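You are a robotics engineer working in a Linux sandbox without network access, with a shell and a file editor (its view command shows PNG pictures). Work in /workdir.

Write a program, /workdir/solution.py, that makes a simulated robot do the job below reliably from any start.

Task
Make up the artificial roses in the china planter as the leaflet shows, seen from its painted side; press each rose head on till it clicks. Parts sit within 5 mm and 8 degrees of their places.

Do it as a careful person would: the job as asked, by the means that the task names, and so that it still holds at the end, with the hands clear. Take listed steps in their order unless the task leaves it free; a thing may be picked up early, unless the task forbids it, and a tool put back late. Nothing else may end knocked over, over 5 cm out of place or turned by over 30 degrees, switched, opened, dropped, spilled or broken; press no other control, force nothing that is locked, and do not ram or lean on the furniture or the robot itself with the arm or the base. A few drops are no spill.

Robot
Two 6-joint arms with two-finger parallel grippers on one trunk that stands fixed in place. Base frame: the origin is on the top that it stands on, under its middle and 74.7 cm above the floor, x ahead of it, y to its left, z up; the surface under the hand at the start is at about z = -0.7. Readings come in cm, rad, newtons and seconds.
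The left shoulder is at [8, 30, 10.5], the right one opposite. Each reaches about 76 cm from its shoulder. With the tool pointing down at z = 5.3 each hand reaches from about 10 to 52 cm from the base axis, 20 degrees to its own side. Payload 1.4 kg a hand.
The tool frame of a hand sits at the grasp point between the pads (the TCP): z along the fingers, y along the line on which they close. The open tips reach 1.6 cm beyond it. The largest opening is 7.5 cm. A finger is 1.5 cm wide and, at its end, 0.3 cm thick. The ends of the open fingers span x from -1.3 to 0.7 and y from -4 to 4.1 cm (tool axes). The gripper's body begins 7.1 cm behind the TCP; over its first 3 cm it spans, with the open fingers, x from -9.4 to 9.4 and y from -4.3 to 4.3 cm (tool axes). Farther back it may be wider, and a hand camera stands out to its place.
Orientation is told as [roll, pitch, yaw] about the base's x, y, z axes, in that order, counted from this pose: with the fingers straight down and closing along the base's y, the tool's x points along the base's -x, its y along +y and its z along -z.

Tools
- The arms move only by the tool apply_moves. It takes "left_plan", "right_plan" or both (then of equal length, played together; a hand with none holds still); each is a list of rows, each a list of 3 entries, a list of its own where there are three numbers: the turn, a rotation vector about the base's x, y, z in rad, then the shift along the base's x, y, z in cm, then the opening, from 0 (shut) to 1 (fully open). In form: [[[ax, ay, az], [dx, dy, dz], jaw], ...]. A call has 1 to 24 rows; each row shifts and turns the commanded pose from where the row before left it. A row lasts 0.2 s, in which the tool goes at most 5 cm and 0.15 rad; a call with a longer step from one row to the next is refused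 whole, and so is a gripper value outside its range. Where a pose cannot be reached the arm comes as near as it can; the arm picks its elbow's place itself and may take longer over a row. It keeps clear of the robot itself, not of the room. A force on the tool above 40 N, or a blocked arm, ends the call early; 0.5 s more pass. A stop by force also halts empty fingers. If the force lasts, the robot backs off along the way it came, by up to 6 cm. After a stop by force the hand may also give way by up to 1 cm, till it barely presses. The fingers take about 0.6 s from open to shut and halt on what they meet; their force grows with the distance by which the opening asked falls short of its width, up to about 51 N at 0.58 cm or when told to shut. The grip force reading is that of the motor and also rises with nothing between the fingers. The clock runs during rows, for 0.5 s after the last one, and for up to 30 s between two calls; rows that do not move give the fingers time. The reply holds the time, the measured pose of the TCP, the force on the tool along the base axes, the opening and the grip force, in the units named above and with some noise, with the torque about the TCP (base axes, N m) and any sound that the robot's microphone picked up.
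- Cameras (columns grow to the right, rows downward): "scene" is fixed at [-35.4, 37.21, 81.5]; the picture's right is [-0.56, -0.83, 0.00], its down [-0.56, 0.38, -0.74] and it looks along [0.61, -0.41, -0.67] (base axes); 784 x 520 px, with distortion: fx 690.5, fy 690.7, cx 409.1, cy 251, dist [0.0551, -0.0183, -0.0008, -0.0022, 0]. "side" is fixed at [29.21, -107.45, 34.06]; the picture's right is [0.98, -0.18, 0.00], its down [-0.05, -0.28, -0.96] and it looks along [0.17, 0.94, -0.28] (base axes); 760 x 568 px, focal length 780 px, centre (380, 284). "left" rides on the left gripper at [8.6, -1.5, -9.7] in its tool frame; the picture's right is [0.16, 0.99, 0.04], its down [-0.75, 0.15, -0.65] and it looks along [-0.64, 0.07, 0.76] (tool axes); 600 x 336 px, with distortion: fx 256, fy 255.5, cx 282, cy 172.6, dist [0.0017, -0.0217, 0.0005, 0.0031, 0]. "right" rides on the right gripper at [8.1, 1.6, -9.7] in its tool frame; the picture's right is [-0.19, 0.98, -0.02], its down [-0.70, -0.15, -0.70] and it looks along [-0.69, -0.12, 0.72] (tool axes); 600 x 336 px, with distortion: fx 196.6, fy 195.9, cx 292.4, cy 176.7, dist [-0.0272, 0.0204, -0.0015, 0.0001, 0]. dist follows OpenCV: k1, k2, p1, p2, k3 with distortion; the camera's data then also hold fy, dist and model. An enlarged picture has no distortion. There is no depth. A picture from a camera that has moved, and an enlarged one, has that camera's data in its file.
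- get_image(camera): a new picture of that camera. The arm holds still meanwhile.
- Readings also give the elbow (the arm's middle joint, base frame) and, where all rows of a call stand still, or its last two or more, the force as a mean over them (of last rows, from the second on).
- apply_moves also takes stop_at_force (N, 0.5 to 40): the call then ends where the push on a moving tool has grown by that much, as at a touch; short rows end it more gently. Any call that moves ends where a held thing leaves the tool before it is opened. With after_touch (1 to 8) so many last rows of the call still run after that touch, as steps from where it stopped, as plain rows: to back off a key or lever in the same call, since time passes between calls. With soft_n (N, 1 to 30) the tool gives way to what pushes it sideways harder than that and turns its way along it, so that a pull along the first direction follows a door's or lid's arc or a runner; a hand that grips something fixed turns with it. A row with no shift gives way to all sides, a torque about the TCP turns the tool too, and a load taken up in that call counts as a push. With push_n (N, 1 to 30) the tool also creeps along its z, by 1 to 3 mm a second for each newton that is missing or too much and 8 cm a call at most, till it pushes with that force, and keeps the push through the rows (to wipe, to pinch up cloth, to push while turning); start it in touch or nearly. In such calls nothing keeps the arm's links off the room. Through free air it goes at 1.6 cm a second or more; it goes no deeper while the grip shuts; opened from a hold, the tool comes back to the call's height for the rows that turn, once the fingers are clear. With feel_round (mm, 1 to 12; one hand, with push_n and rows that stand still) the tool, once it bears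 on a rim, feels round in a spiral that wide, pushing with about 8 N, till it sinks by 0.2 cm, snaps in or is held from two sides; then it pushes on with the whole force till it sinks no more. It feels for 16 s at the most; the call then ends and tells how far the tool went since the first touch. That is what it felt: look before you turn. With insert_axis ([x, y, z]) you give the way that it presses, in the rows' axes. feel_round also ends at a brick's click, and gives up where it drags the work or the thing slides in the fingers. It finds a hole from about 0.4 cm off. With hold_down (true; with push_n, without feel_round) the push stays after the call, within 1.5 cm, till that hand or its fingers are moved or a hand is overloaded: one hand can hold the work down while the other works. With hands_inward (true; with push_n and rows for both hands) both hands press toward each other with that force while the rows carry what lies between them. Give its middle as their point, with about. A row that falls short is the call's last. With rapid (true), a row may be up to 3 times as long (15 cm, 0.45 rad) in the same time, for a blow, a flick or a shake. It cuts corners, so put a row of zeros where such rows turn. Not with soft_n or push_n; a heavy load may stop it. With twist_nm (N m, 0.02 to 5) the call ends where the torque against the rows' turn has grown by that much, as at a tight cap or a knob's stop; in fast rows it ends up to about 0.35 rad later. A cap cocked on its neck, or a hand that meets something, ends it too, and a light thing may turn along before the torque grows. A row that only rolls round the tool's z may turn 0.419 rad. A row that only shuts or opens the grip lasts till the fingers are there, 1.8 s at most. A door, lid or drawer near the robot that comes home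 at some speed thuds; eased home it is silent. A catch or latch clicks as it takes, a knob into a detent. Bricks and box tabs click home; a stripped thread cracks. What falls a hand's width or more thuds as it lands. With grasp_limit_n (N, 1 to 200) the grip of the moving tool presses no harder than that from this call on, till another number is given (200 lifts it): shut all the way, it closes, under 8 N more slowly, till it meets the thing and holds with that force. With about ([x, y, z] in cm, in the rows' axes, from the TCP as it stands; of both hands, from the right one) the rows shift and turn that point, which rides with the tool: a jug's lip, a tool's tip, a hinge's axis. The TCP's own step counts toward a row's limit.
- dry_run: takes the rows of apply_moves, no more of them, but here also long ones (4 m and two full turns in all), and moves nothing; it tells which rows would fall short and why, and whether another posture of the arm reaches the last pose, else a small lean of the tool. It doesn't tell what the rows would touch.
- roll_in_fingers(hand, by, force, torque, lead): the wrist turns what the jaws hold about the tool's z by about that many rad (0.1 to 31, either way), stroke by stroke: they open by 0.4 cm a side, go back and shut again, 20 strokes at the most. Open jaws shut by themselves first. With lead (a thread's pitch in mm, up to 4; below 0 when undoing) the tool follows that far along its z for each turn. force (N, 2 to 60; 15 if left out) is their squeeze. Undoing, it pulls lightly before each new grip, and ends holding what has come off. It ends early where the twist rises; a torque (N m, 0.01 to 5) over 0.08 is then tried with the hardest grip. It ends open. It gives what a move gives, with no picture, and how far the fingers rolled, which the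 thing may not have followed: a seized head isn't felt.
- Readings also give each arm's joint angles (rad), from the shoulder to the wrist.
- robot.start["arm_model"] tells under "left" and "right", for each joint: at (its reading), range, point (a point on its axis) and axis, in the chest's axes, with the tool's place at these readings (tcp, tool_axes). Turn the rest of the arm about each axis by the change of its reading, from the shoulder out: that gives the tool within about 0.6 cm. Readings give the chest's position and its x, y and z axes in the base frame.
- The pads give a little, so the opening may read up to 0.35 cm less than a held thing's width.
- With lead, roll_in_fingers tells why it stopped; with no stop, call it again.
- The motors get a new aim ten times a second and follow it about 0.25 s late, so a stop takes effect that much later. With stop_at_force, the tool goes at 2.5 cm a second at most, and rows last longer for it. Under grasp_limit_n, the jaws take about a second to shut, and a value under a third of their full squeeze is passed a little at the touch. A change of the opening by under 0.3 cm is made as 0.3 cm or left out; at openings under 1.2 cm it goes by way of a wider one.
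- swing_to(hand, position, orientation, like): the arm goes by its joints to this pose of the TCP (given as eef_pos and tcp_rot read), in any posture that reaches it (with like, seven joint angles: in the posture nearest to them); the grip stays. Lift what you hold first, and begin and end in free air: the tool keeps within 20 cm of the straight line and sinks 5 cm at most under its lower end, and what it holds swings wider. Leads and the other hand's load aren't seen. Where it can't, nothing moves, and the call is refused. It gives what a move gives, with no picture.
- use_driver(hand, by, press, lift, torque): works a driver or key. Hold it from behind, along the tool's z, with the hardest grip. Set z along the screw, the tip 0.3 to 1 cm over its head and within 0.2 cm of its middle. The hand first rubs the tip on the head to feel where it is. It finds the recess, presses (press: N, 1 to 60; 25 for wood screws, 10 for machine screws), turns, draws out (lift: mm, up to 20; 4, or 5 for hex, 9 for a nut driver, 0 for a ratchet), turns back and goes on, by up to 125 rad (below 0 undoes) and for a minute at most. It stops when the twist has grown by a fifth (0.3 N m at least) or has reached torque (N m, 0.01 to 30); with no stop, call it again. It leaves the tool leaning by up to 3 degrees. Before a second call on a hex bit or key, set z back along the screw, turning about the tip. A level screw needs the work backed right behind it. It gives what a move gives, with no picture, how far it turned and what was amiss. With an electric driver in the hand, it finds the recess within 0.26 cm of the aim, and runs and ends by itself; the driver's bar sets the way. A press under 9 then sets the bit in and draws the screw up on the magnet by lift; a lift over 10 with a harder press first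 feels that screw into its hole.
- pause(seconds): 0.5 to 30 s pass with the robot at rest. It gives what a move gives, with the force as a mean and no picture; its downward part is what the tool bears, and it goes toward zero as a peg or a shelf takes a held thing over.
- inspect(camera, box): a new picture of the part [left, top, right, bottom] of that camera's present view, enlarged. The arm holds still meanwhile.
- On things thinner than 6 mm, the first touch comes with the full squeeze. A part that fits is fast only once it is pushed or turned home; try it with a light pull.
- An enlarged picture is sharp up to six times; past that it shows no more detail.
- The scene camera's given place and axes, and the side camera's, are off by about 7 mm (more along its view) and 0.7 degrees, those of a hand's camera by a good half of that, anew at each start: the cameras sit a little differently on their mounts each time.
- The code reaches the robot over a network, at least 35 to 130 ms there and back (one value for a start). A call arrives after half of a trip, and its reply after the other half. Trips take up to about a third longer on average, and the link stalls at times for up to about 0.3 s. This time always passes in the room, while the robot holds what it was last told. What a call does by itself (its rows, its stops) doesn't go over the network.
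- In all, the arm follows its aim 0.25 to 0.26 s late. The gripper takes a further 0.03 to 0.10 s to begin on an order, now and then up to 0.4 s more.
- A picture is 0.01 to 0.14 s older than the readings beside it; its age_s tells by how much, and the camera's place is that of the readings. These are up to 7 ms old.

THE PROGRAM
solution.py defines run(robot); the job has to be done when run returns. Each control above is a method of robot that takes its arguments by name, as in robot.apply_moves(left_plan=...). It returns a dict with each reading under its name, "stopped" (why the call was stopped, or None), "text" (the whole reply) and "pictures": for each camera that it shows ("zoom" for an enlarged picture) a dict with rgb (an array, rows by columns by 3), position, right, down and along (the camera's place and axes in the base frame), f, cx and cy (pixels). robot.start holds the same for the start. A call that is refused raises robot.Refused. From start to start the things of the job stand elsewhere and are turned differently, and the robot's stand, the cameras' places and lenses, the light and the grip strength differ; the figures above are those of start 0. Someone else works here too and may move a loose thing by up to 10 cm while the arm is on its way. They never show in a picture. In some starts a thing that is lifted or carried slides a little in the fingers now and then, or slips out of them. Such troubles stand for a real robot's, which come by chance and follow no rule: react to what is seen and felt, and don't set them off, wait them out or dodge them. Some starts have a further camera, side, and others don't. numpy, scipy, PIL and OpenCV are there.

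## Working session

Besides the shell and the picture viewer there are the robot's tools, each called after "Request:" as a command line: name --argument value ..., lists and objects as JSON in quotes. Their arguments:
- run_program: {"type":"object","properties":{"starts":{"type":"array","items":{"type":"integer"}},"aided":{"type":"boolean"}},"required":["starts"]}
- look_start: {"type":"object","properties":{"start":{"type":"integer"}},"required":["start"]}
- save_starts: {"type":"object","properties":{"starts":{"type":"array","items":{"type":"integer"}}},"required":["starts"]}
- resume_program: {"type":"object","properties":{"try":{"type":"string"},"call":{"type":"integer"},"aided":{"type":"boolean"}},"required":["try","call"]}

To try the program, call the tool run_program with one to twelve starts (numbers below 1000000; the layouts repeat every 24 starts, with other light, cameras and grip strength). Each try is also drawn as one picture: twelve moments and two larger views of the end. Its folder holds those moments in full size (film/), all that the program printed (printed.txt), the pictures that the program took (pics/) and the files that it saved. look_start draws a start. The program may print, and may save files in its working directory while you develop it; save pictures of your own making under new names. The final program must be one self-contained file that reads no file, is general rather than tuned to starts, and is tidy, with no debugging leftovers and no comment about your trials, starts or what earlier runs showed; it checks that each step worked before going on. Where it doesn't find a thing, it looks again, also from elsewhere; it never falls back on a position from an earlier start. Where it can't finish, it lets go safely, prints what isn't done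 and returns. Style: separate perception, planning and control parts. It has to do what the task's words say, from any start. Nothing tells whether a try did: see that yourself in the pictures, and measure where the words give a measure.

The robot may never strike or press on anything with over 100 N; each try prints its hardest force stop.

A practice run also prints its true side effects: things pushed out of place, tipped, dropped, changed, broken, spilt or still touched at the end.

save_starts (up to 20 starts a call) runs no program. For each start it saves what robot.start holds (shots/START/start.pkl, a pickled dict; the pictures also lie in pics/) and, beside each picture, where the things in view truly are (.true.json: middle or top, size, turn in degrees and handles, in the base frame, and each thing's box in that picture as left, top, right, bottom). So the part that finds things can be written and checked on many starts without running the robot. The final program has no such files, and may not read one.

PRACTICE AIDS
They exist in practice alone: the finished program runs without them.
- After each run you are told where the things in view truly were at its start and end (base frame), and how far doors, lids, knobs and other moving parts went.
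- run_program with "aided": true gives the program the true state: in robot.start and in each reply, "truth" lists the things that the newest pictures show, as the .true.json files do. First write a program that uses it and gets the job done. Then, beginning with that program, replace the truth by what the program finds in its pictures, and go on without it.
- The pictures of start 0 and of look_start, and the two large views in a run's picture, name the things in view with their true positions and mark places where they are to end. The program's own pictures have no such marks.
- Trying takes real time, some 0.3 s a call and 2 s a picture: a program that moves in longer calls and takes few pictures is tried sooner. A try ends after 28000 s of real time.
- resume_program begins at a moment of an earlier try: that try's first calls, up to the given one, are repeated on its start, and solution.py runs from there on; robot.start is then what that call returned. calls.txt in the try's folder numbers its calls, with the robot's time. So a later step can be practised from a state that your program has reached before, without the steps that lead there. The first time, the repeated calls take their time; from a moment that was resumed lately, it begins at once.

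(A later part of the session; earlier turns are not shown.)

```bash
cd /workdir && wc -l src/*.py && cat src/00_head.py src/10_geom.py src/12_body.py src/15_kit.py
```

```text
    26 src/00_head.py
   189 src/10_geom.py
    63 src/12_body.py
   174 src/15_kit.py
    74 src/20_view.py
   203 src/25_leaflet.py
    77 src/30_colour.py
   245 src/32_fit.py
   145 src/34_survey.py
   215 src/40_space.py
   338 src/45_grasp.py
   226 src/60_arm.py
   210 src/65_station.py
   198 src/70_inspect.py
   339 src/75_skills.py
  2722 total
"""Makes up the rose planter kit: block, stems, leaves and rose heads, in the leaflet's order.

Both arms are calibrated on the leaflet, which also gives the order of the colours. The hand
cameras then survey the table. Each part is fitted by one hand while the other one watches.
"""
import functools
import math

import cv2
import numpy as np
from scipy import ndimage
from scipy.optimize import least_squares, linear_sum_assignment
from scipy.sparse.csgraph import dijkstra
from scipy.spatial import ConvexHull
from scipy.spatial.distance import cdist
from scipy.spatial.transform import Rotation

RANDOM = np.random.default_rng(1)


class Trouble(Exception):
    """A step did not go as planned; the caller looks again and tries anew."""


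class Dropped(Trouble):
    """A part has slipped out of the fingers."""


# =============================================================================================
# Geometry and kinematics (cm, rad; a pose is a 4 x 4 matrix in the base frame)
# =============================================================================================

ALONG, ACROSS, UP = np.eye(3)
TOOL_DOWN = np.diag([-1.0, 1.0, -1.0])
SIDE = {"left": 1.0, "right": -1.0}
SHOULDER_OUT, UPPER_ARM, FOREARM, FOREARM_BEND = 2.0, 26.40, 25.224, 0.2412
WRIST_LINK, HAND_LENGTH, HAND_CRANK = 7.40, 16.65, 4.40
JOINT_LOW = np.array([-2.58, -1.535, 0.45, -1.535, -1.535, -2.059])
JOINT_HIGH = np.array([2.58, 2.059, 3.054, 1.535, 1.535, 2.059])
FULL_OPENING = 7.5


def unit(v):
    v = np.asarray(v, float)
    return v / np.maximum(np.linalg.norm(v, axis=-1, keepdims=True), 1e-12)


def length(v):
    return np.sqrt(np.einsum("...i,...i", v, v))


def wrap(angle, period=2 * math.pi):
    return (angle + period / 2) % period - period / 2


def heading(angle):
    return np.stack([np.cos(angle), np.sin(angle), np.zeros(np.shape(angle))], -1)


def bearing(v):
    return np.arctan2(v[..., 1], v[..., 0])


def angle_between(a, b):
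    return np.arccos(np.clip((unit(a) * unit(b)).sum(-1), -1, 1))


def grid(*axes):
    """Every combination of the given values, one to a row."""
    return np.stack(np.meshgrid(*axes, indexing="ij"), -1).reshape(-1, len(axes))


def rot_axis(axis, angle):
    i, j = (axis + 1) % 3, (axis + 2) % 3
    R = np.zeros(np.shape(angle) + (3, 3))
    R[..., axis, axis] = 1
    R[..., i, i] = R[..., j, j] = np.cos(angle)
    R[..., j, i] = np.sin(angle)
    R[..., i, j] = -R[..., j, i]
    return R


def rot_x(angle):
    return rot_axis(0, angle)


def rot_y(angle):
    return rot_axis(1, angle)


def rot_z(angle):
    return rot_axis(2, angle)


def rot_exp(vector):
    return Rotation.from_rotvec(np.array(vector, float)).as_matrix()


def rot_log(matrix):
    return Rotation.from_matrix(matrix).as_rotvec()


def rot_between(a, b):
    """The smallest rotation that turns direction a into direction b."""
    return rot_exp(unit(np.cross(a, b) + [1e-9, 0, 0]) * angle_between(a, b)[..., None])


def pose(rotation=np.eye(3), position=(0, 0, 0)):
    T = np.zeros(np.broadcast_shapes(np.shape(rotation)[:-2], np.shape(position)[:-1]) + (4, 4))
    T[..., :3, :3], T[..., :3, 3], T[..., 3, 3] = rotation, position, 1
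    return T


def small_pose(six):
    return pose(rot_exp(six[..., :3]), six[..., 3:6])


def inverse(T):
    R = np.swapaxes(T[..., :3, :3], -1, -2)
    return pose(R, -(R @ T[..., :3, 3:])[..., 0])


def apply(T, points):
    points = np.asarray(points, float)
    if points.ndim == 1:
        return T[..., :3, :3] @ points + T[..., :3, 3]
    return points @ np.swapaxes(T[..., :3, :3], -1, -2) + T[..., None, :3, 3]


def shifted(T, shift):
    return pose(T[..., :3, :3], T[..., :3, 3] + shift)


def turned(T, rotation, about):
    """The pose after a rotation about a point, both given in the base frame."""
    return pose(rotation, about - rotation @ about) @ T


def tool_rotation(azimuth, tilt):
    """Fingers leaning by tilt from straight down toward azimuth, closing on a level line."""
    return rot_z(azimuth) @ rot_y(-tilt) @ TOOL_DOWN


def wrist_centre(T):
    return apply(T, (-HAND_CRANK, 0, -HAND_LENGTH))


class Chain:
    """An arm's links. Offsets are what its joint angles have more than the motors' readings."""

    def __init__(self, base, offsets=0.0):
        self.base, self.foot, self.offsets = base, base[:3, 3], offsets
        self.low, self.high = JOINT_LOW + offsets, JOINT_HIGH + offsets

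    def links(self, q):
        """Poses after each of the six joints, and last that of the tool."""
        q = np.moveaxis(np.asarray(q, float), -1, 0)
        steps = (pose(rot_y(q[1]), (SHOULDER_OUT, 0, 0)), pose(rot_y(q[2] - FOREARM_BEND), (0, 0, UPPER_ARM)),
                 pose(rot_y(q[3] + FOREARM_BEND), (0, 0, FOREARM)), pose(rot_x(q[4]), (0, 0, WRIST_LINK)),
                 pose(rot_z(q[5])), pose(position=(HAND_CRANK, 0, HAND_LENGTH)))
        links = [self.base @ pose(rot_z(q[0]))]
        for step in steps:
            links.append(links[-1] @ step)
        return links

    def forward(self, q):
        return self.links(q)[-1]

    def solve(self, T):
        """Joint angles for tool poses, and the angle that is left to the nearest limit (below 0: out of reach)."""
        T = inverse(self.base) @ T
        wrist = wrist_centre(T)
        q1 = bearing(wrist)
        M = rot_z(-q1) @ T[..., :3, :3]
        pitch = np.arctan2(M[..., 0, 2], M[..., 2, 2]) % (2 * math.pi)
        out = length(wrist[..., :2]) - SHOULDER_OUT - WRIST_LINK * np.sin(pitch)
        up = wrist[..., 2] - WRIST_LINK * np.cos(pitch)
        c = np.clip((out * out + up * up - UPPER_ARM ** 2 - FOREARM ** 2) / (2 * UPPER_ARM * FOREARM), -1, 1)
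        bend = np.arccos(c)
        q2 = np.arctan2(out, up) - np.arctan2(FOREARM * np.sin(bend), UPPER_ARM + FOREARM * c)
        q3 = bend + FOREARM_BEND
        q = np.stack([q1, q2, q3, pitch - q2 - q3, -np.arcsin(np.clip(M[..., 1, 2], -1, 1)),
                      np.arctan2(M[..., 1, 0], M[..., 1, 1])], -1)
        room = np.minimum(q - self.low, self.high - q).min(-1)
        return q, np.minimum(room, (length(wrist[..., :2]) - 6) / 30)

    def is_usual(self, q, room):
        """Whether postures are those that the arm takes by itself for their poses, with room to its limits."""
        solved, left = self.solve(self.forward(q))
        return (np.abs(solved - q).max(-1) < 1e-3) & (left > room)


MOTORS = {hand: Chain(pose(position=(6.0, 30.0 * side, 10.5))) for hand, side in SIDE.items()}
JOINT_AXIS = (2, 1, 1, 1, 0, 2)
LINK_MASSES = ((1, (0, 0, 13), 1.3), (2, (-1, 0, 13), 1.0), (3, (0, 0, 4), 0.45),
               (4, (0, 0, 3), 0.4), (5, (1, 0, 9), 0.6))          # link, centre, kg
JOINT_FLEX = np.array([0, 0.75, 1.0, 4.2, 8.5, 0]) / 1000         # rad per N m
JOINT_SAG = np.array([0, 1.0, 0, 0.7, 1.0, 2.0]) / 1000           # play taken up by weight
JOINT_PLAY = np.array([1.9, 0.4, 0.01, 0.3, 0.8, 0.6]) / 1000     # play taken up by motion


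def jacobian(links, point):
    """Rows: the point's shift, then the turn, for each joint's unit step."""
    axes = np.array([links[j][:3, JOINT_AXIS[j]] for j in range(6)])
    arms = point - np.array([links[j][:3, 3] for j in range(6)])
    return np.vstack([np.cross(axes, arms).T, axes.T])


def sag(q):
    """How far the links hang off the motors' angles under their own weight."""
    links = MOTORS["left"].links(q)
    torque = np.zeros(6)
    for link, centre, mass in LINK_MASSES:
        torque[:link + 1] -= 0.0981 * mass * jacobian(links, apply(links[link], centre))[2, :link + 1]
    return JOINT_FLEX * torque + JOINT_SAG * np.tanh(torque / 0.03)


# ---- The robot's shape: balls (x, y, z, radius) on its links, and the fingers as wedges ----

UPPER_ARM_BALLS = np.linspace([0, 0, 0, 4.8], [0, 0, 26.4, 4.8], 6)
FOREARM_BALLS = np.linspace([-5.8, 0, 1.4, 4.8], [0, 0, 25.2, 4.5], 6)
WRIST_BALLS = np.array([[-7, 0, 7.4, 5.2], [0, 0, 3.5, 4.0]])
PALM_BALLS = np.vstack([np.linspace([-4.4, 0, -17, 3.8], [-4.4, 0, -10, 3.8], 3), [[-8.3, 0, -9.8, 2.1]],
                        grid([-8, -4.4, -0.8], [-2.9, 0, 2.9], [-6.9], [2.2])])
FINGER_BALLS = np.array([[0.4, 0.1, 1.3, 0.32], [-0.4, 0.1, 1.3, 0.32], [0.3, 0.2, 0.4, 0.42],
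                         [-1.2, 0.2, 0.4, 0.42], [0.1, 0.4, -0.9, 0.6], [-1.2, 0.4, -0.9, 0.6],
                         [-2.4, 0.4, -0.9, 0.6], [-0.1, 0.7, -2.4, 0.85], [-2, 0.7, -2.4, 0.85],
                         [-3.8, 0.7, -2.4, 0.85], [-0.5, 1.3, -4.2, 1.4], [-3, 1.3, -4.2, 1.4],
                         [-5.6, 1.3, -4.4, 1.4], [-1, 1.5, -6, 1.7], [-4.4, 1.5, -6, 1.7], [-8, 1.5, -6, 1.7]])
FINGER_SIDES = [[0, -1, 0, 0.1], [1, 0, 0, 0.85], [-1, 0, 1, 2.4]]         # inside: n . p <= d
FINGER_WEDGES = np.array([FINGER_SIDES + [[0, 0, 1, 1.75], [0, 0, -1, 1.6], [0, 1, 0.19, 0.7]],
                          FINGER_SIDES + [[0, 0, 1, -1.6], [0, 0, -1, 7.0], [0, 1, 0.46, 0.3]]])
MAST = ((5.0, 6.0), (3.9, 9.5), (2.5, 99.0))                                # radius, top
STAND_BALLS = np.vstack([np.linspace([0, 0, 10, 2.5], [0, 0, 70, 2.5], 16), [[0, 0, 3, 6.5]],
                         grid([6], [-30, 30], [3, 8], [5]), grid([6], [-37, -23, 23, 37], [0], [4.5])])


def arm_balls(links, opening, mount):
    """Centres and radii of the balls that cover an arm; those of the two fingers come last."""
    camera = np.r_[apply(mount, (0, 0, -1.1)), 2.0]
    stalk = np.linspace([0, 0.5 * camera[1], -12.3, 1.2], camera - [1.8, 0, 0.4, 0.8], 4)
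    finger = FINGER_BALLS + [0, opening / 2, 0, 0]
    groups = ((1, UPPER_ARM_BALLS), (2, FOREARM_BALLS), (3, WRIST_BALLS),
              (6, np.vstack([PALM_BALLS, camera, stalk, finger, finger * [1, -1, 1, 1]])))
    return (np.concatenate([apply(links[link], balls[:, :3]) for link, balls in groups], -2),
            np.concatenate([balls[:, 3] for _, balls in groups]))


def finger_wedges(tool, opening):
    """Bounding planes of both fingers, in the frame in which the tool's pose is given."""
    wedges = []
    for side in (1, -1):
        normals = (FINGER_WEDGES[..., :3] * [1, side, 1]) @ tool[:3, :3].T
        reach = FINGER_WEDGES[..., 3] + normals @ apply(tool, (0, side * opening / 2, 0))
        wedges.extend(np.concatenate([normals, reach[..., None]], -1))
    return wedges


def solid_wedge(solid, margin=0.0):
    place, half, _ = solid
    normals = np.vstack([place[:3, :3].T, -place[:3, :3].T])
    return np.c_[normals, np.tile(half, 2) + margin + normals @ place[:3, 3]]


def first_hit(eyes, rays, balls=None, wedges=()):
    """How far each unit ray gets from its eye before it meets a ball or a wedge."""
    eyes, reach = np.atleast_2d(eyes), np.full(len(rays), np.inf)
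    if balls is not None and len(balls):
        along = rays @ balls[:, :3].T - (rays * eyes).sum(1, keepdims=True)
        inside = balls[:, 3] ** 2 - cdist(eyes, balls[:, :3], "sqeuclidean") + along ** 2
        entry = along - np.sqrt(np.maximum(inside, 0))
        reach = np.where((inside > 0) & (entry > 1.5), entry, np.inf).min(1)
    for planes in wedges:
        rate = planes[:, :3] @ rays.T + 1e-12
        crossing = (planes[:, 3:] - planes[:, :3] @ eyes.T) / rate
        entry, leave = np.where(rate < 0, crossing, 0).max(0), np.where(rate > 0, crossing, np.inf).min(0)
        reach = np.where(entry < leave, np.minimum(reach, entry), reach)
    return reach


# ---- The kit at its nominal size. A part's origin is the middle of its foot; x is its long way ----

PLANTER, PLANTER_WALL, PLANTER_FLOOR = np.array([26.5, 6.5, 5.7]), 0.55, 1.0
BLOCK, HOLE_RADIUS, HOLES = np.array([25.1, 5.1, 6.1]), 0.435, 4.95 * np.arange(-2, 3)
STEM_HEIGHT = {"short stem": 11.65, "medium stem": 15.0, "long stem": 18.4}
STEM_ROW = ("short stem", "medium stem", "long stem", "medium stem", "short stem")
STEM_RADIUS, TIP_RADIUS, COLLAR_DEPTH = 0.33, 0.25, 5.3
HUB_RADIUS, HUB_HEIGHT, BORE_RADIUS = 0.635, 1.6, 0.305
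BLADE = np.array([[0.65, 0.05, 0.42], [1.3, 0.45, 0.7], [2.0, 0.91, 1.02], [2.7, 1.28, 1.3], [3.4, 1.4, 1.51],
                  [4.1, 1.18, 1.65], [4.8, 0.67, 1.73], [5.55, 0.05, 1.76]])
CALYX_RADIUS, CALYX_HEIGHT, SOCKET_DEPTH = 0.6, 1.1, 1.0
PETALS = ((1.3, 1.1), (2.35, 2.0), (2.0, 2.9), (1.15, 3.5))
ROSE_COLOURS = ("red", "pink", "yellow", "blue", "white")
BOARD_HEIGHT = 1.5          # the kit's flat boards may lie anywhere on the table
RACK, RACK_FLOOR, RACK_HOLES = np.array([21.5, 3.6, 3.8]), 0.6, 4.16 * np.arange(-2, 3)


def ring(radius, z, count, x=0.0):
    return radius * heading(np.linspace(0, 2 * math.pi, count + 1)) + [x, 0, z]


def revolved(*profile):
    return np.vstack([ring(radius, z, 10) for radius, z in profile])


def rectangle(size, z):
    return np.array([[1, 1, 0], [-1, 1, 0], [-1, -1, 0], [1, -1, 0], [1, 1, 0]]) * size / 2 + [0, 0, z]


def box_lines(size):
    foot, top = rectangle(size, 0), rectangle(size, size[2])
    return [foot, top, *np.stack([foot, top], 1)[:4]]


class Shape:
    """What a kind of part looks like, and the room that it takes.

    pieces are convex bodies (colour, corners), lines its sharp edges, rods (radius, from z, to z) its
    cylinders, whose outline depends on the view, and bulk (z, half sizes, radius) a rounded box round it.
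    Edges are looked for every spacing cm; ragged ones less often, and less strictly.
    """

    def __init__(self, pieces, lines, rods, bulk, spacing, ragged=()):
        self.pieces, self.bulk, self.spacing, self.wedges, self.clouds = pieces, bulk, spacing, [], {}
        self.corners = np.vstack([corners for _, corners in pieces])
        for colour, corners in pieces:
            hull = ConvexHull(corners)
            self.wedges.append(np.unique(hull.equations.round(5), axis=0) * [1, 1, 1, -1])
            faces = corners[hull.simplices]
            areas = np.cumsum(length(np.cross(faces[:, 1] - faces[:, 0], faces[:, 2] - faces[:, 0])))
            faces = faces[np.searchsorted(areas, np.linspace(0, areas[-1], int(np.clip(2 * areas[-1], 20, 90))))]
            cloud = np.einsum("ij,ijk->ik", RANDOM.dirichlet(np.ones(3), len(faces)), faces)
            self.clouds[colour] = np.vstack([self.clouds.get(colour, np.zeros((0, 3))), cloud])
        points, tangents = [], []
        for line, step in [(line, spacing) for line in lines] + [(line, 0.6) for line in ragged]:
            for a, b in zip(line, line[1:]):
                count = max(1, round(length(b - a) / step))
                points.extend(a + (b - a) * (np.arange(count)[:, None] + 0.5) / count)
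                tangents.extend([step * unit(b - a)] * count)
        self.points, self.tangents = np.array(points), np.array(tangents)
        self.rods = np.array([(radius, z) for radius, low, high in rods
                              for z in np.linspace(low, high, 4 + int((high - low) / spacing))]).reshape(-1, 2)

    def edges(self, eye):
        """Points on the edges that an eye may see, and from each the step along its edge to the next."""
        facing = unit(eye * [1, 1, 0]) * np.minimum(self.rods[:, :1] / max(length(eye[:2]), 1e-6), 1)
        beside = np.cross(UP, unit(eye * [1, 1, 0])) * np.sqrt(1 - length(facing) ** 2 + 1e-9)[:, None]
        flanks = [self.rods[:, :1] * (facing + side * beside) + self.rods[:, 1:] * UP for side in (1, -1)]
        upward = np.tile(self.spacing * UP, (2 * len(self.rods), 1))
        return np.vstack([self.points, *flanks]), np.vstack([self.tangents, upward])


def planter_shape():
    outer, inner = rectangle(PLANTER - 0.1, 0), rectangle(PLANTER - 2 * PLANTER_WALL, 0)
    walls = [np.vstack([outer[k:k + 2], inner[k:k + 2]]) for k in range(4)]
    pieces = [("china", np.vstack([base, base + UP * height]))
              for base, height in zip(walls + [outer], [PLANTER[2] - 0.1] * 4 + [PLANTER_FLOOR])]
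    return Shape(pieces, box_lines(PLANTER - [0.1, 0.1, 0.05]), [], (PLANTER[2] / 2, PLANTER / 2, 0.0), 0.9)


def block_shape():
    lines = box_lines(BLOCK) + [ring(HOLE_RADIUS, BLOCK[2], 16, x) for x in HOLES]
    return Shape([("green", np.vstack(lines[:2]))], lines, [], (BLOCK[2] / 2, BLOCK / 2, 0.0), 0.9)


def stem_shape(height):
    neck = height - (COLLAR_DEPTH if height > 13 else 2.5)
    pieces = [("green", revolved((STEM_RADIUS, 0.1), (STEM_RADIUS, neck - 0.4))),
              ("green", revolved((TIP_RADIUS, neck - 0.4), (TIP_RADIUS, height - 0.1)))]
    lines = [ring(0.21, 0, 10), ring(0.18, height, 10)]
    if height > 13:
        pieces.append(("green", revolved((STEM_RADIUS, neck - 0.55), (0.53, neck - 0.2), (0.53, neck))))
        lines.append(ring(0.53, neck, 12))
    rods = [(STEM_RADIUS, 0.3, neck - 0.7), (TIP_RADIUS, neck + 0.2, height - 0.2)]
    return Shape(pieces, lines, rods, (height / 2, (0, 0, height / 2 - 0.4), 0.4), 0.25)


def leaf_shape():
    blade = np.vstack([BLADE, BLADE[::-1] * [1, -1, 1]])
    blades = [blade, blade * [-1, -1, 1]]
    pieces = [("green", revolved((HUB_RADIUS, 0), (HUB_RADIUS, HUB_HEIGHT)))]
    pieces += [("green", np.vstack([outline, outline - 0.06 * UP])) for outline in blades]
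    lines = [ring(HUB_RADIUS, 0, 30), ring(HUB_RADIUS, HUB_HEIGHT, 20), ring(BORE_RADIUS, HUB_HEIGHT, 14)]
    rods = [(HUB_RADIUS, 0.05, 0.25), (HUB_RADIUS, 0.3, 0.55), (HUB_RADIUS, 0.65, 1.5)]
    return Shape(pieces, lines, rods, (1.0, (4.5, 0.45, 0), 1.0), 0.2, blades)


def rose_shape(colour):
    pieces = [("green", revolved((CALYX_RADIUS, 0), (CALYX_RADIUS, CALYX_HEIGHT))), (colour, revolved(*PETALS))]
    return Shape(pieces, [ring(CALYX_RADIUS, 0, 20)], [(CALYX_RADIUS, 0.08, 0.8)], (1.75, (0.45, 0.45, 0), 1.75), 0.2)


SHAPES = {"planter": planter_shape(), "block": block_shape(), "leaf": leaf_shape(),
          **{name: stem_shape(height) for name, height in STEM_HEIGHT.items()},
          **{colour + " rose": rose_shape(colour) for colour in ROSE_COLOURS}}
REST_POSES = {"planter": [np.eye(3)], "block": [np.eye(3)], "stem": [np.eye(3), rot_y(1.55), rot_y(-1.55)],
              "leaf": rot_x(np.array([0, 1.08, -1.08, math.pi])),
              "rose": [np.eye(3), *rot_exp(0.8 * heading(np.arange(6) * math.pi / 3)), rot_x(math.pi)]}
KIT = ("planter", "block", *STEM_ROW, "leaf", "leaf", "leaf", *[colour + " rose" for colour in ROSE_COLOURS])


class Part:
    """One thing of the kit, and where it is believed to be."""

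    form = np.eye(3)            # how it is squashed, in its own frame

    def __init__(self, name, place, scale=1.0):
        self.name, self.kind, self.shape = name, name.split()[-1], SHAPES[name]
        self.pose, self.scale = place, scale

    def at(self, points):
        return apply(self.pose, self.scale * np.asarray(points, float) @ self.form)

    def local(self, points):
        return apply(inverse(self.pose), points) @ np.linalg.inv(self.scale * self.form)

    @property
    def axis(self):
        return self.pose[:3, 2]

    @property
    def foot(self):
        return self.pose[:3, 3]

    @property
    def middle(self):
        return self.at(UP * self.shape.bulk[0])

    @property
    def top(self):
        return self.at(UP * 2 * self.shape.bulk[0])

    def extent(self):
        """A few points that span the part."""
        z, half, radius = self.shape.bulk
        return self.at(np.unique(grid(*[(-1, 1)] * 3) * (np.array(half) + 0.4 * radius * (radius > 1)), axis=0) + UP * z)

    def solid(self):
        _, half, radius = self.shape.bulk
        return pose(self.pose[:3, :3], self.middle), self.scale * np.array(half), self.scale * radius

    def balls(self):
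        """Balls that cover the part, in its own frame."""
        z, half, radius = self.shape.bulk
        inset = min(min(half), 1.0)
        centres = grid(*[np.linspace(inset - h, h - inset, 1 + int(1.5 * (h - inset) + 0.4)) for h in half])
        return self.scale * np.c_[centres + UP * z, np.full(len(centres), radius + inset)]

    def wedges(self):
        turn = np.linalg.inv(self.form) @ self.pose[:3, :3].T
        normals = [planes[:, :3] @ turn for planes in self.shape.wedges]
        return [np.c_[n, self.scale * planes[:, 3] + n @ self.foot] for n, planes in zip(normals, self.shape.wedges)]
```

```bash
cd /workdir && cat src/75_skills.py
```

```text
class Fitter:
    """The hand work: takes parts, sets them down, and puts them into their places."""

    GAP = 0.45          # height over its base at which a part is lined up

    def __init__(self, station, inspector):
        self.station, self.inspector = station, inspector

    def take(self, part, grasp):
        """Closes a hand on a part."""
        if not np.isfinite(grasp.merit):
            raise Trouble(f"no hand can get at the {part.name}")
        station, arm, handling = self.station, grasp.arm, HANDLING[part.kind]
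        note("take", part.name, grasp.merit, arm.hand, "tilt", np.arccos(-grasp.tool[2, 2]), grasp.tool[:3, 3], part.foot, None if grasp.spot is None else grasp.spot[:3, 3])
        if not station.other(arm).held:
            station.park(station.other(arm))
        station.move(arm, arm.chain.solve(backed(part.pose @ grasp.tool, handling.hover))[0])
        arm.set_opening(opening_for(part))
        self.inspector.confirm(arm, part)
        tool = part.pose @ grasp.tool
        for share in (0.7, 0.3):
            arm.glide(backed(tool, share * handling.hover))
            arm.settle(backed(tool, share * handling.hover)[:3, 3], across=0.2, height=0.4, tries=2)
        arm.settle(tool[:3, 3], across=0.1)
        miss = arm.pose[:3, 3] - tool[:3, 3]
        if length(miss) > 0.5:
            raise Trouble(f"the hand did not get to the {part.name}")
        arm.set_opening(0.0, handling.force, 5)
        note("  grip", miss, arm.width, arm.force)
        if not arm.grips(part):
            raise Trouble(f"the fingers missed the {part.name}")
        closing = arm.pose[:3, 1]
        part.pose = shifted(tool @ inverse(grasp.tool), closing * (closing @ (arm.pose - tool)[:3, 3]))
        arm.hold(part)

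    def lift(self, arm, height):
        """Raises a held part in a straight line."""
        start, count = arm.pose, math.ceil(height / 2.5)
        for k in range(count):
            arm.glide(shifted(start, UP * height * (k + 1) / count))

    def let_go(self, arm, part):
        """Opens the fingers and draws them back."""
        arm.release()
        arm.set_opening(max(min(opening_for(part, RELEASE), arm.width + 2.4), arm.jaw * FULL_OPENING), rows=4)
        start = arm.pose
        for share in (0.4, 0.8):
            target = backed(start, share * HANDLING[part.kind].hover)
            if arm.chain.solve(target)[1] > -0.03:
                arm.glide(target)

    def carry(self, arm, routes, base=None):
        """Takes the held part to the start of the easiest of some routes. Gives that route's number."""
        station, part, tools = self.station, arm.held, routes @ inverse(arm.grip)
        space = station.space(arm, opening_for(part, RELEASE), [base], alone=True)
        q = arm.chain.solve(tools)[0]
        merit = place_comfort(space, part, tools) - travel(q[:, 0], arm.joints) / 300
        best = int(merit.argmax())
        note("  carry", merit[best], q[best, -1])
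        if not np.isfinite(merit[best]):
            raise Trouble(f"the {part.name} cannot be placed as it is held")
        station.park(station.other(arm))
        station.move(arm, q[best, 0])
        arm.reserved = [q[best, -1], arm.chain.solve(backed(tools[best, -1], HANDLING[part.kind].hover))[0]]
        return best

    def set_down(self, arm, spots):
        """Stands the held part on the table, in one of some poses."""
        part = arm.held
        spots = (spots[:, None] @ HANDLING[part.kind].spins).reshape(-1, 1, 4, 4)
        spot = spots[self.carry(arm, shifted(spots, np.outer([4.0, 0.0], UP))), 0]
        arm.glide(shifted(spot, 1.5 * UP) @ inverse(arm.grip))
        for height in (0.9, 0.45, 0.1, -0.15):
            arm.settle(spot[:3, 3] + height * UP, arm.grip[:3, 3], 0.3, 0.1, 2)
            if part.foot[2] > spot[2, 3] + height + 0.25:
                break
        self.let_go(arm, part)

    def hand_over(self, grasp):
        """Holds a part out, and takes it with the other hand."""
        giver, part = grasp.arm, grasp.arm.held
        self.station.move(giver, giver.chain.solve(grasp.spot @ grasp.tool)[0])
        if self.inspector.examine(part):
            giver.hold(part)
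        self.take(part, grasp.taker)
        self.let_go(giver, part)

    def lower_block(self, arm, step):
        choice = self.carry(arm, step.routes(), step.base)
        self.inspector.watch(arm, step)
        block, route = step.part, step.routes()[choice]
        corners = block.scale * block.shape.corners
        corner = apply(arm.grip, corners[apply(route[1], corners)[:, 2].argmin()])
        dip, walls, *rest = route[1:] @ inverse(arm.grip)
        arm.glide(shifted(dip, 1.8 * UP))
        for height in (1.4, 0.0):
            arm.settle(apply(dip, corner) + height * UP, corner, 0.15, 0.2, 4)
        note("  dip", apply(arm.pose, corner) - apply(dip, corner), arm.force)
        if (apply(arm.pose, corner) - apply(dip, corner))[2] > 0.45:
            raise Trouble("the block's corner met the planter's rim")
        arm.settle(apply(walls, corner), corner, 0.2, 0.2, 1)
        for tool in rest:
            arm.glide(tool)
            note("  block", (arm.pose - tool)[:3, 3], arm.force)
        for _ in range(5):
            if arm.force[2] > 6 or step.sunk > step.depth - 0.5:
                break
            arm.slide(-0.6 * UP, 0.3)
            note("  down", step.depth - step.sunk, arm.force)

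    def line_up(self, arm, step):
        """Holds the part just over its base, in line with it."""
        for _ in range(4):
            goal = step.lined_up(-self.GAP)
            if length(goal[:3, 3] - step.part.foot) > 1 or length(rot_log((inverse(goal) @ step.part.pose)[:3, :3])) > 0.05:
                arm.glide(shifted(goal, 0.6 * UP) @ inverse(arm.grip))
            arm.settle(goal[:3, 3], arm.grip[:3, 3], 0.07)
            if not self.inspector.measure(arm, step):
                raise Trouble(f"the {step.part.name} was lost from sight")
            if step.offset < 0.15 and step.sunk < -0.1:
                return

    def enter(self, arm, step):
        """Tries the part's foot lightly on its base till it goes in, lining it up anew each time."""
        for _ in range(7):
            self.line_up(arm, step)
            foot, axis = arm.grip[:3, 3], step.base.axis
            arm.settle(step.mouth + 0.27 * axis, foot, 0.04, 0.12, 4)
            for depth in (0.3, 0.6):
                note("  enter", (step.part.foot - step.mouth + step.sunk * axis)[:2], step.sunk)
                arm.nudge(step.mouth - depth * axis - step.part.foot, foot)
                if step.sunk < depth - 0.24:
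                    break
            else:
                return
            note("  MISS", step.sunk, step.offset, arm.force)
            arm.nudge((step.sunk + self.GAP) * axis, foot)
        raise Trouble(f"the {step.part.name} did not find the {step.base.name}")

    def sink(self, arm, step):
        """Lowers a stem or a leaf along its base's axis, in steps that each have to be reached."""
        for depth in np.linspace(step.sunk, step.depth - 0.12, 2 + int(abs(step.depth - step.sunk)))[1:]:
            inside = min(depth / 2, step.part.shape.bulk[0])
            arm.settle(step.mouth - (depth - inside) * step.base.axis, apply(arm.grip, UP * inside), 0.12, 0.2, 3)
            note("  sink", depth, step.sunk, step.offset, arm.force)
            if step.sunk < depth - 0.3:
                break
        if step.sunk < 2.0:
            raise Trouble(f"the {step.part.name} stuck on the {step.base.name}")
        if self.inspector.measure(arm, step) and step.offset > 0.6:
            raise Trouble(f"the {step.part.name} went past the {step.base.name}")

    def straighten(self, arm, step):
        """Stands a stem upright in its hole, by the part that is on it."""
        stem = step.base
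        stem.pose = turned(stem.pose, rot_between(stem.axis, UP), stem.at(UP * BLOCK[2] / 2))
        arm.settle(step.mouth - step.sunk * UP, arm.grip[:3, 3], 0.08, 0.3, 3)
        note("  straight", step.offset, step.sunk, arm.force)

    def press(self, arm, step):
        """Presses a rose on, a little harder each time, till it clicks."""
        push, link = arm.presser(arm.grip[:3, 3]), self.station.link
        for force in np.arange(4.0, HARDEST_PRESS + 1, 3.5):
            if "snap" in link.sounds or "click" in link.sounds or step.sunk > step.depth + 0.8:
                break
            push(force, grasp_limit_n=float(np.clip(1.5 * force, HANDLING["rose"].force, 45)))
            note("  press", force, step.sunk, step.offset, arm.force, link.sounds)
        step.clicked = "snap" in link.sounds or "click" in link.sounds
        for share in (0.4, 0.0):
            push(share * force)
        if not step.clicked:
            raise Trouble(f"the {step.part.name} did not click")

    def place(self, arm, step):
        """Puts the held part into its place, and lets go of it."""
        kind, self.station.link.sounds = step.part.kind, ""
        if kind == "block":
            self.lower_block(arm, step)
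        elif step.engaged:
            arm.glide(step.lined_up(step.sunk - 0.1) @ inverse(arm.grip))
        else:
            self.carry(arm, step.routes(), step.base)
            self.inspector.watch(arm, step)
            self.enter(arm, step)
        if kind == "rose":
            self.straighten(arm, step)
            self.press(arm, step)
        elif kind != "block":
            self.sink(arm, step)
        if step.base.kind == "stem":
            self.straighten(arm, step)
        self.let_go(arm, step.part)


class Job:
    """Takes the leaflet's steps in their order, checks each, and puts right what went wrong."""

    ATTEMPTS = 9

    def __init__(self, robot):
        self.station, self.steps = Station(robot), []
        self.inspector = self.fitter = self.busy_with = None

    @property
    def holder(self):
        return next((arm for arm in self.station.arms if arm.held), None)

    def prepare(self):
        station = self.station
        station.rise()
        leaflet = LeafletReader(station)
        leaflet.calibrate(7)
        self.inspector = Inspector(station, leaflet)
        self.fitter = Fitter(station, self.inspector)
        leaflet.calibrate(4)
        self.inspector.take_stock()
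        self.steps = plan_steps(station.parts, leaflet.colours())

    def assemble(self):
        for step in self.steps:
            if not step.done:
                self.take_step(step)

    def take_step(self, step):
        """Tries a step till its part is seen to sit in its place."""
        trouble, failures, self.busy_with = None, 0, step.part
        for _ in range(self.ATTEMPTS):
            try:
                if trouble:
                    self.recover(step, failures)
                trouble = None
                if self.holder or not step.seated:
                    arm = self.holder or self.fetch(step)
                    if arm:
                        self.fitter.place(arm, step)
                        self.inspector.check(step)
                if step.seated:
                    step.done = True
                    return
            except Trouble as raised:
                note("TROUBLE", raised)
                trouble, failures = raised, failures + 1
            finally:
                for arm in self.station.arms:
                    arm.reserved = []
        raise trouble or Trouble(f"the {step.part.name} would not stay in its place")

    def fetch(self, step):
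        """Takes the step's part and gives the arm that holds it, or None if a part had to be moved first."""
        station, part = self.station, step.part
        later = self.steps[self.steps.index(step):]
        for k, other in enumerate(later):
            if k and other.part.kind in ("leaf", "rose") and part.kind != "block":
                planner = GraspPlanner(station, other, [each.preview() for each in later[:k]])
                grasp = planner.detour() if planner.shut_in() else Grasp()
                if grasp.merit > CRAMPED:
                    return self.relay(other.part, grasp)
        grasp = GraspPlanner(station, step).choose()
        for twin in [other.part for other in later[1:] if other.part.name == part.name and not step.engaged]:
            part.pose, twin.pose = twin.pose, part.pose
            other = GraspPlanner(station, step).direct()
            if other.merit > grasp.merit:
                grasp = other
            else:
                part.pose, twin.pose = twin.pose, part.pose
        if grasp.spot is not None:
            return self.relay(part, grasp)
        self.busy_with = part
        self.fitter.take(part, grasp)
        if part.kind == "block":
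            station.bare_spots += list(part.at(grid(HOLES[1:4], [0], [0])))
        if part.kind == "block" or not step.engaged:
            self.fitter.lift(grasp.arm, HANDLING[part.kind].lift)
        return grasp.arm

    def relay(self, part, grasp):
        """Moves a part to a better spot on the table, or into the other hand. Gives the arm that can go on with it."""
        self.busy_with = part
        self.fitter.take(part, grasp)
        self.fitter.lift(grasp.arm, HANDLING[part.kind].lift)
        if grasp.taker is None:
            self.fitter.set_down(grasp.arm, grasp.spot[None])
        else:
            self.fitter.hand_over(grasp)
            if grasp.taker.merit > -4:
                return grasp.taker.arm
            self.put_away(grasp.taker.arm)
        self.inspector.locate(part)
        return None

    def recover(self, step, failures):
        """Gets the hands clear after trouble, and looks where things are."""
        station, arm, part = self.station, self.holder, self.busy_with
        for free in station.free_arms:
            if station.space(free).clearance(free.joints)[0] < 0.5:
                self.fitter.let_go(free, part)
        if arm and step.clicked:
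            self.fitter.let_go(arm, part)
        elif arm:
            self.fitter.lift(arm, step.sunk + APPROACH if step.offset < 3 else station.floor + 5 - part.foot[2])
            if failures % (4 if part.kind == "stem" else 2) == 0 or part is not step.part or part.axis[2] < 0.5:
                self.put_away(arm)
        if not self.holder:
            self.inspector.locate(part)
        if failures % 2 == 0:
            self.inspector.track(step.planter, [each.part for each in self.steps if each.done])

    def put_away(self, arm):
        """Sets the held part down on a free spot, upside down if it is held by its foot."""
        part = arm.held
        spots, worth = GraspPlanner(self.station, next(step for step in self.steps if step.part is part)).free_spots(60)
        if arm.grip[2, 2] > 0.7:
            spots = spots @ pose(rot_x(math.pi), UP * part.scale * part.shape.corners[:, 2].max())
        self.fitter.set_down(arm, spots[np.argsort(-worth)[:40]])

    def finish(self):
        """Puts down what is held, takes the hands clear, and tells what is left undone."""
        for arm in sorted(self.station.arms, key=lambda arm: not arm.held) * 2:
            try:
                if arm.held:
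                    self.put_away(arm)
                self.station.park(arm)
            except Trouble as trouble:
                print(f"While clearing away: {trouble}")
        for step in self.steps:
            if not step.done:
                print(f"Not done: the {step.part.name} is not in its place")


def run(robot):
    job = Job(robot)
    try:
        job.prepare()
        job.assemble()
    except Trouble as trouble:
        print(f"The roses are not made up: {trouble}")
    job.finish()
```

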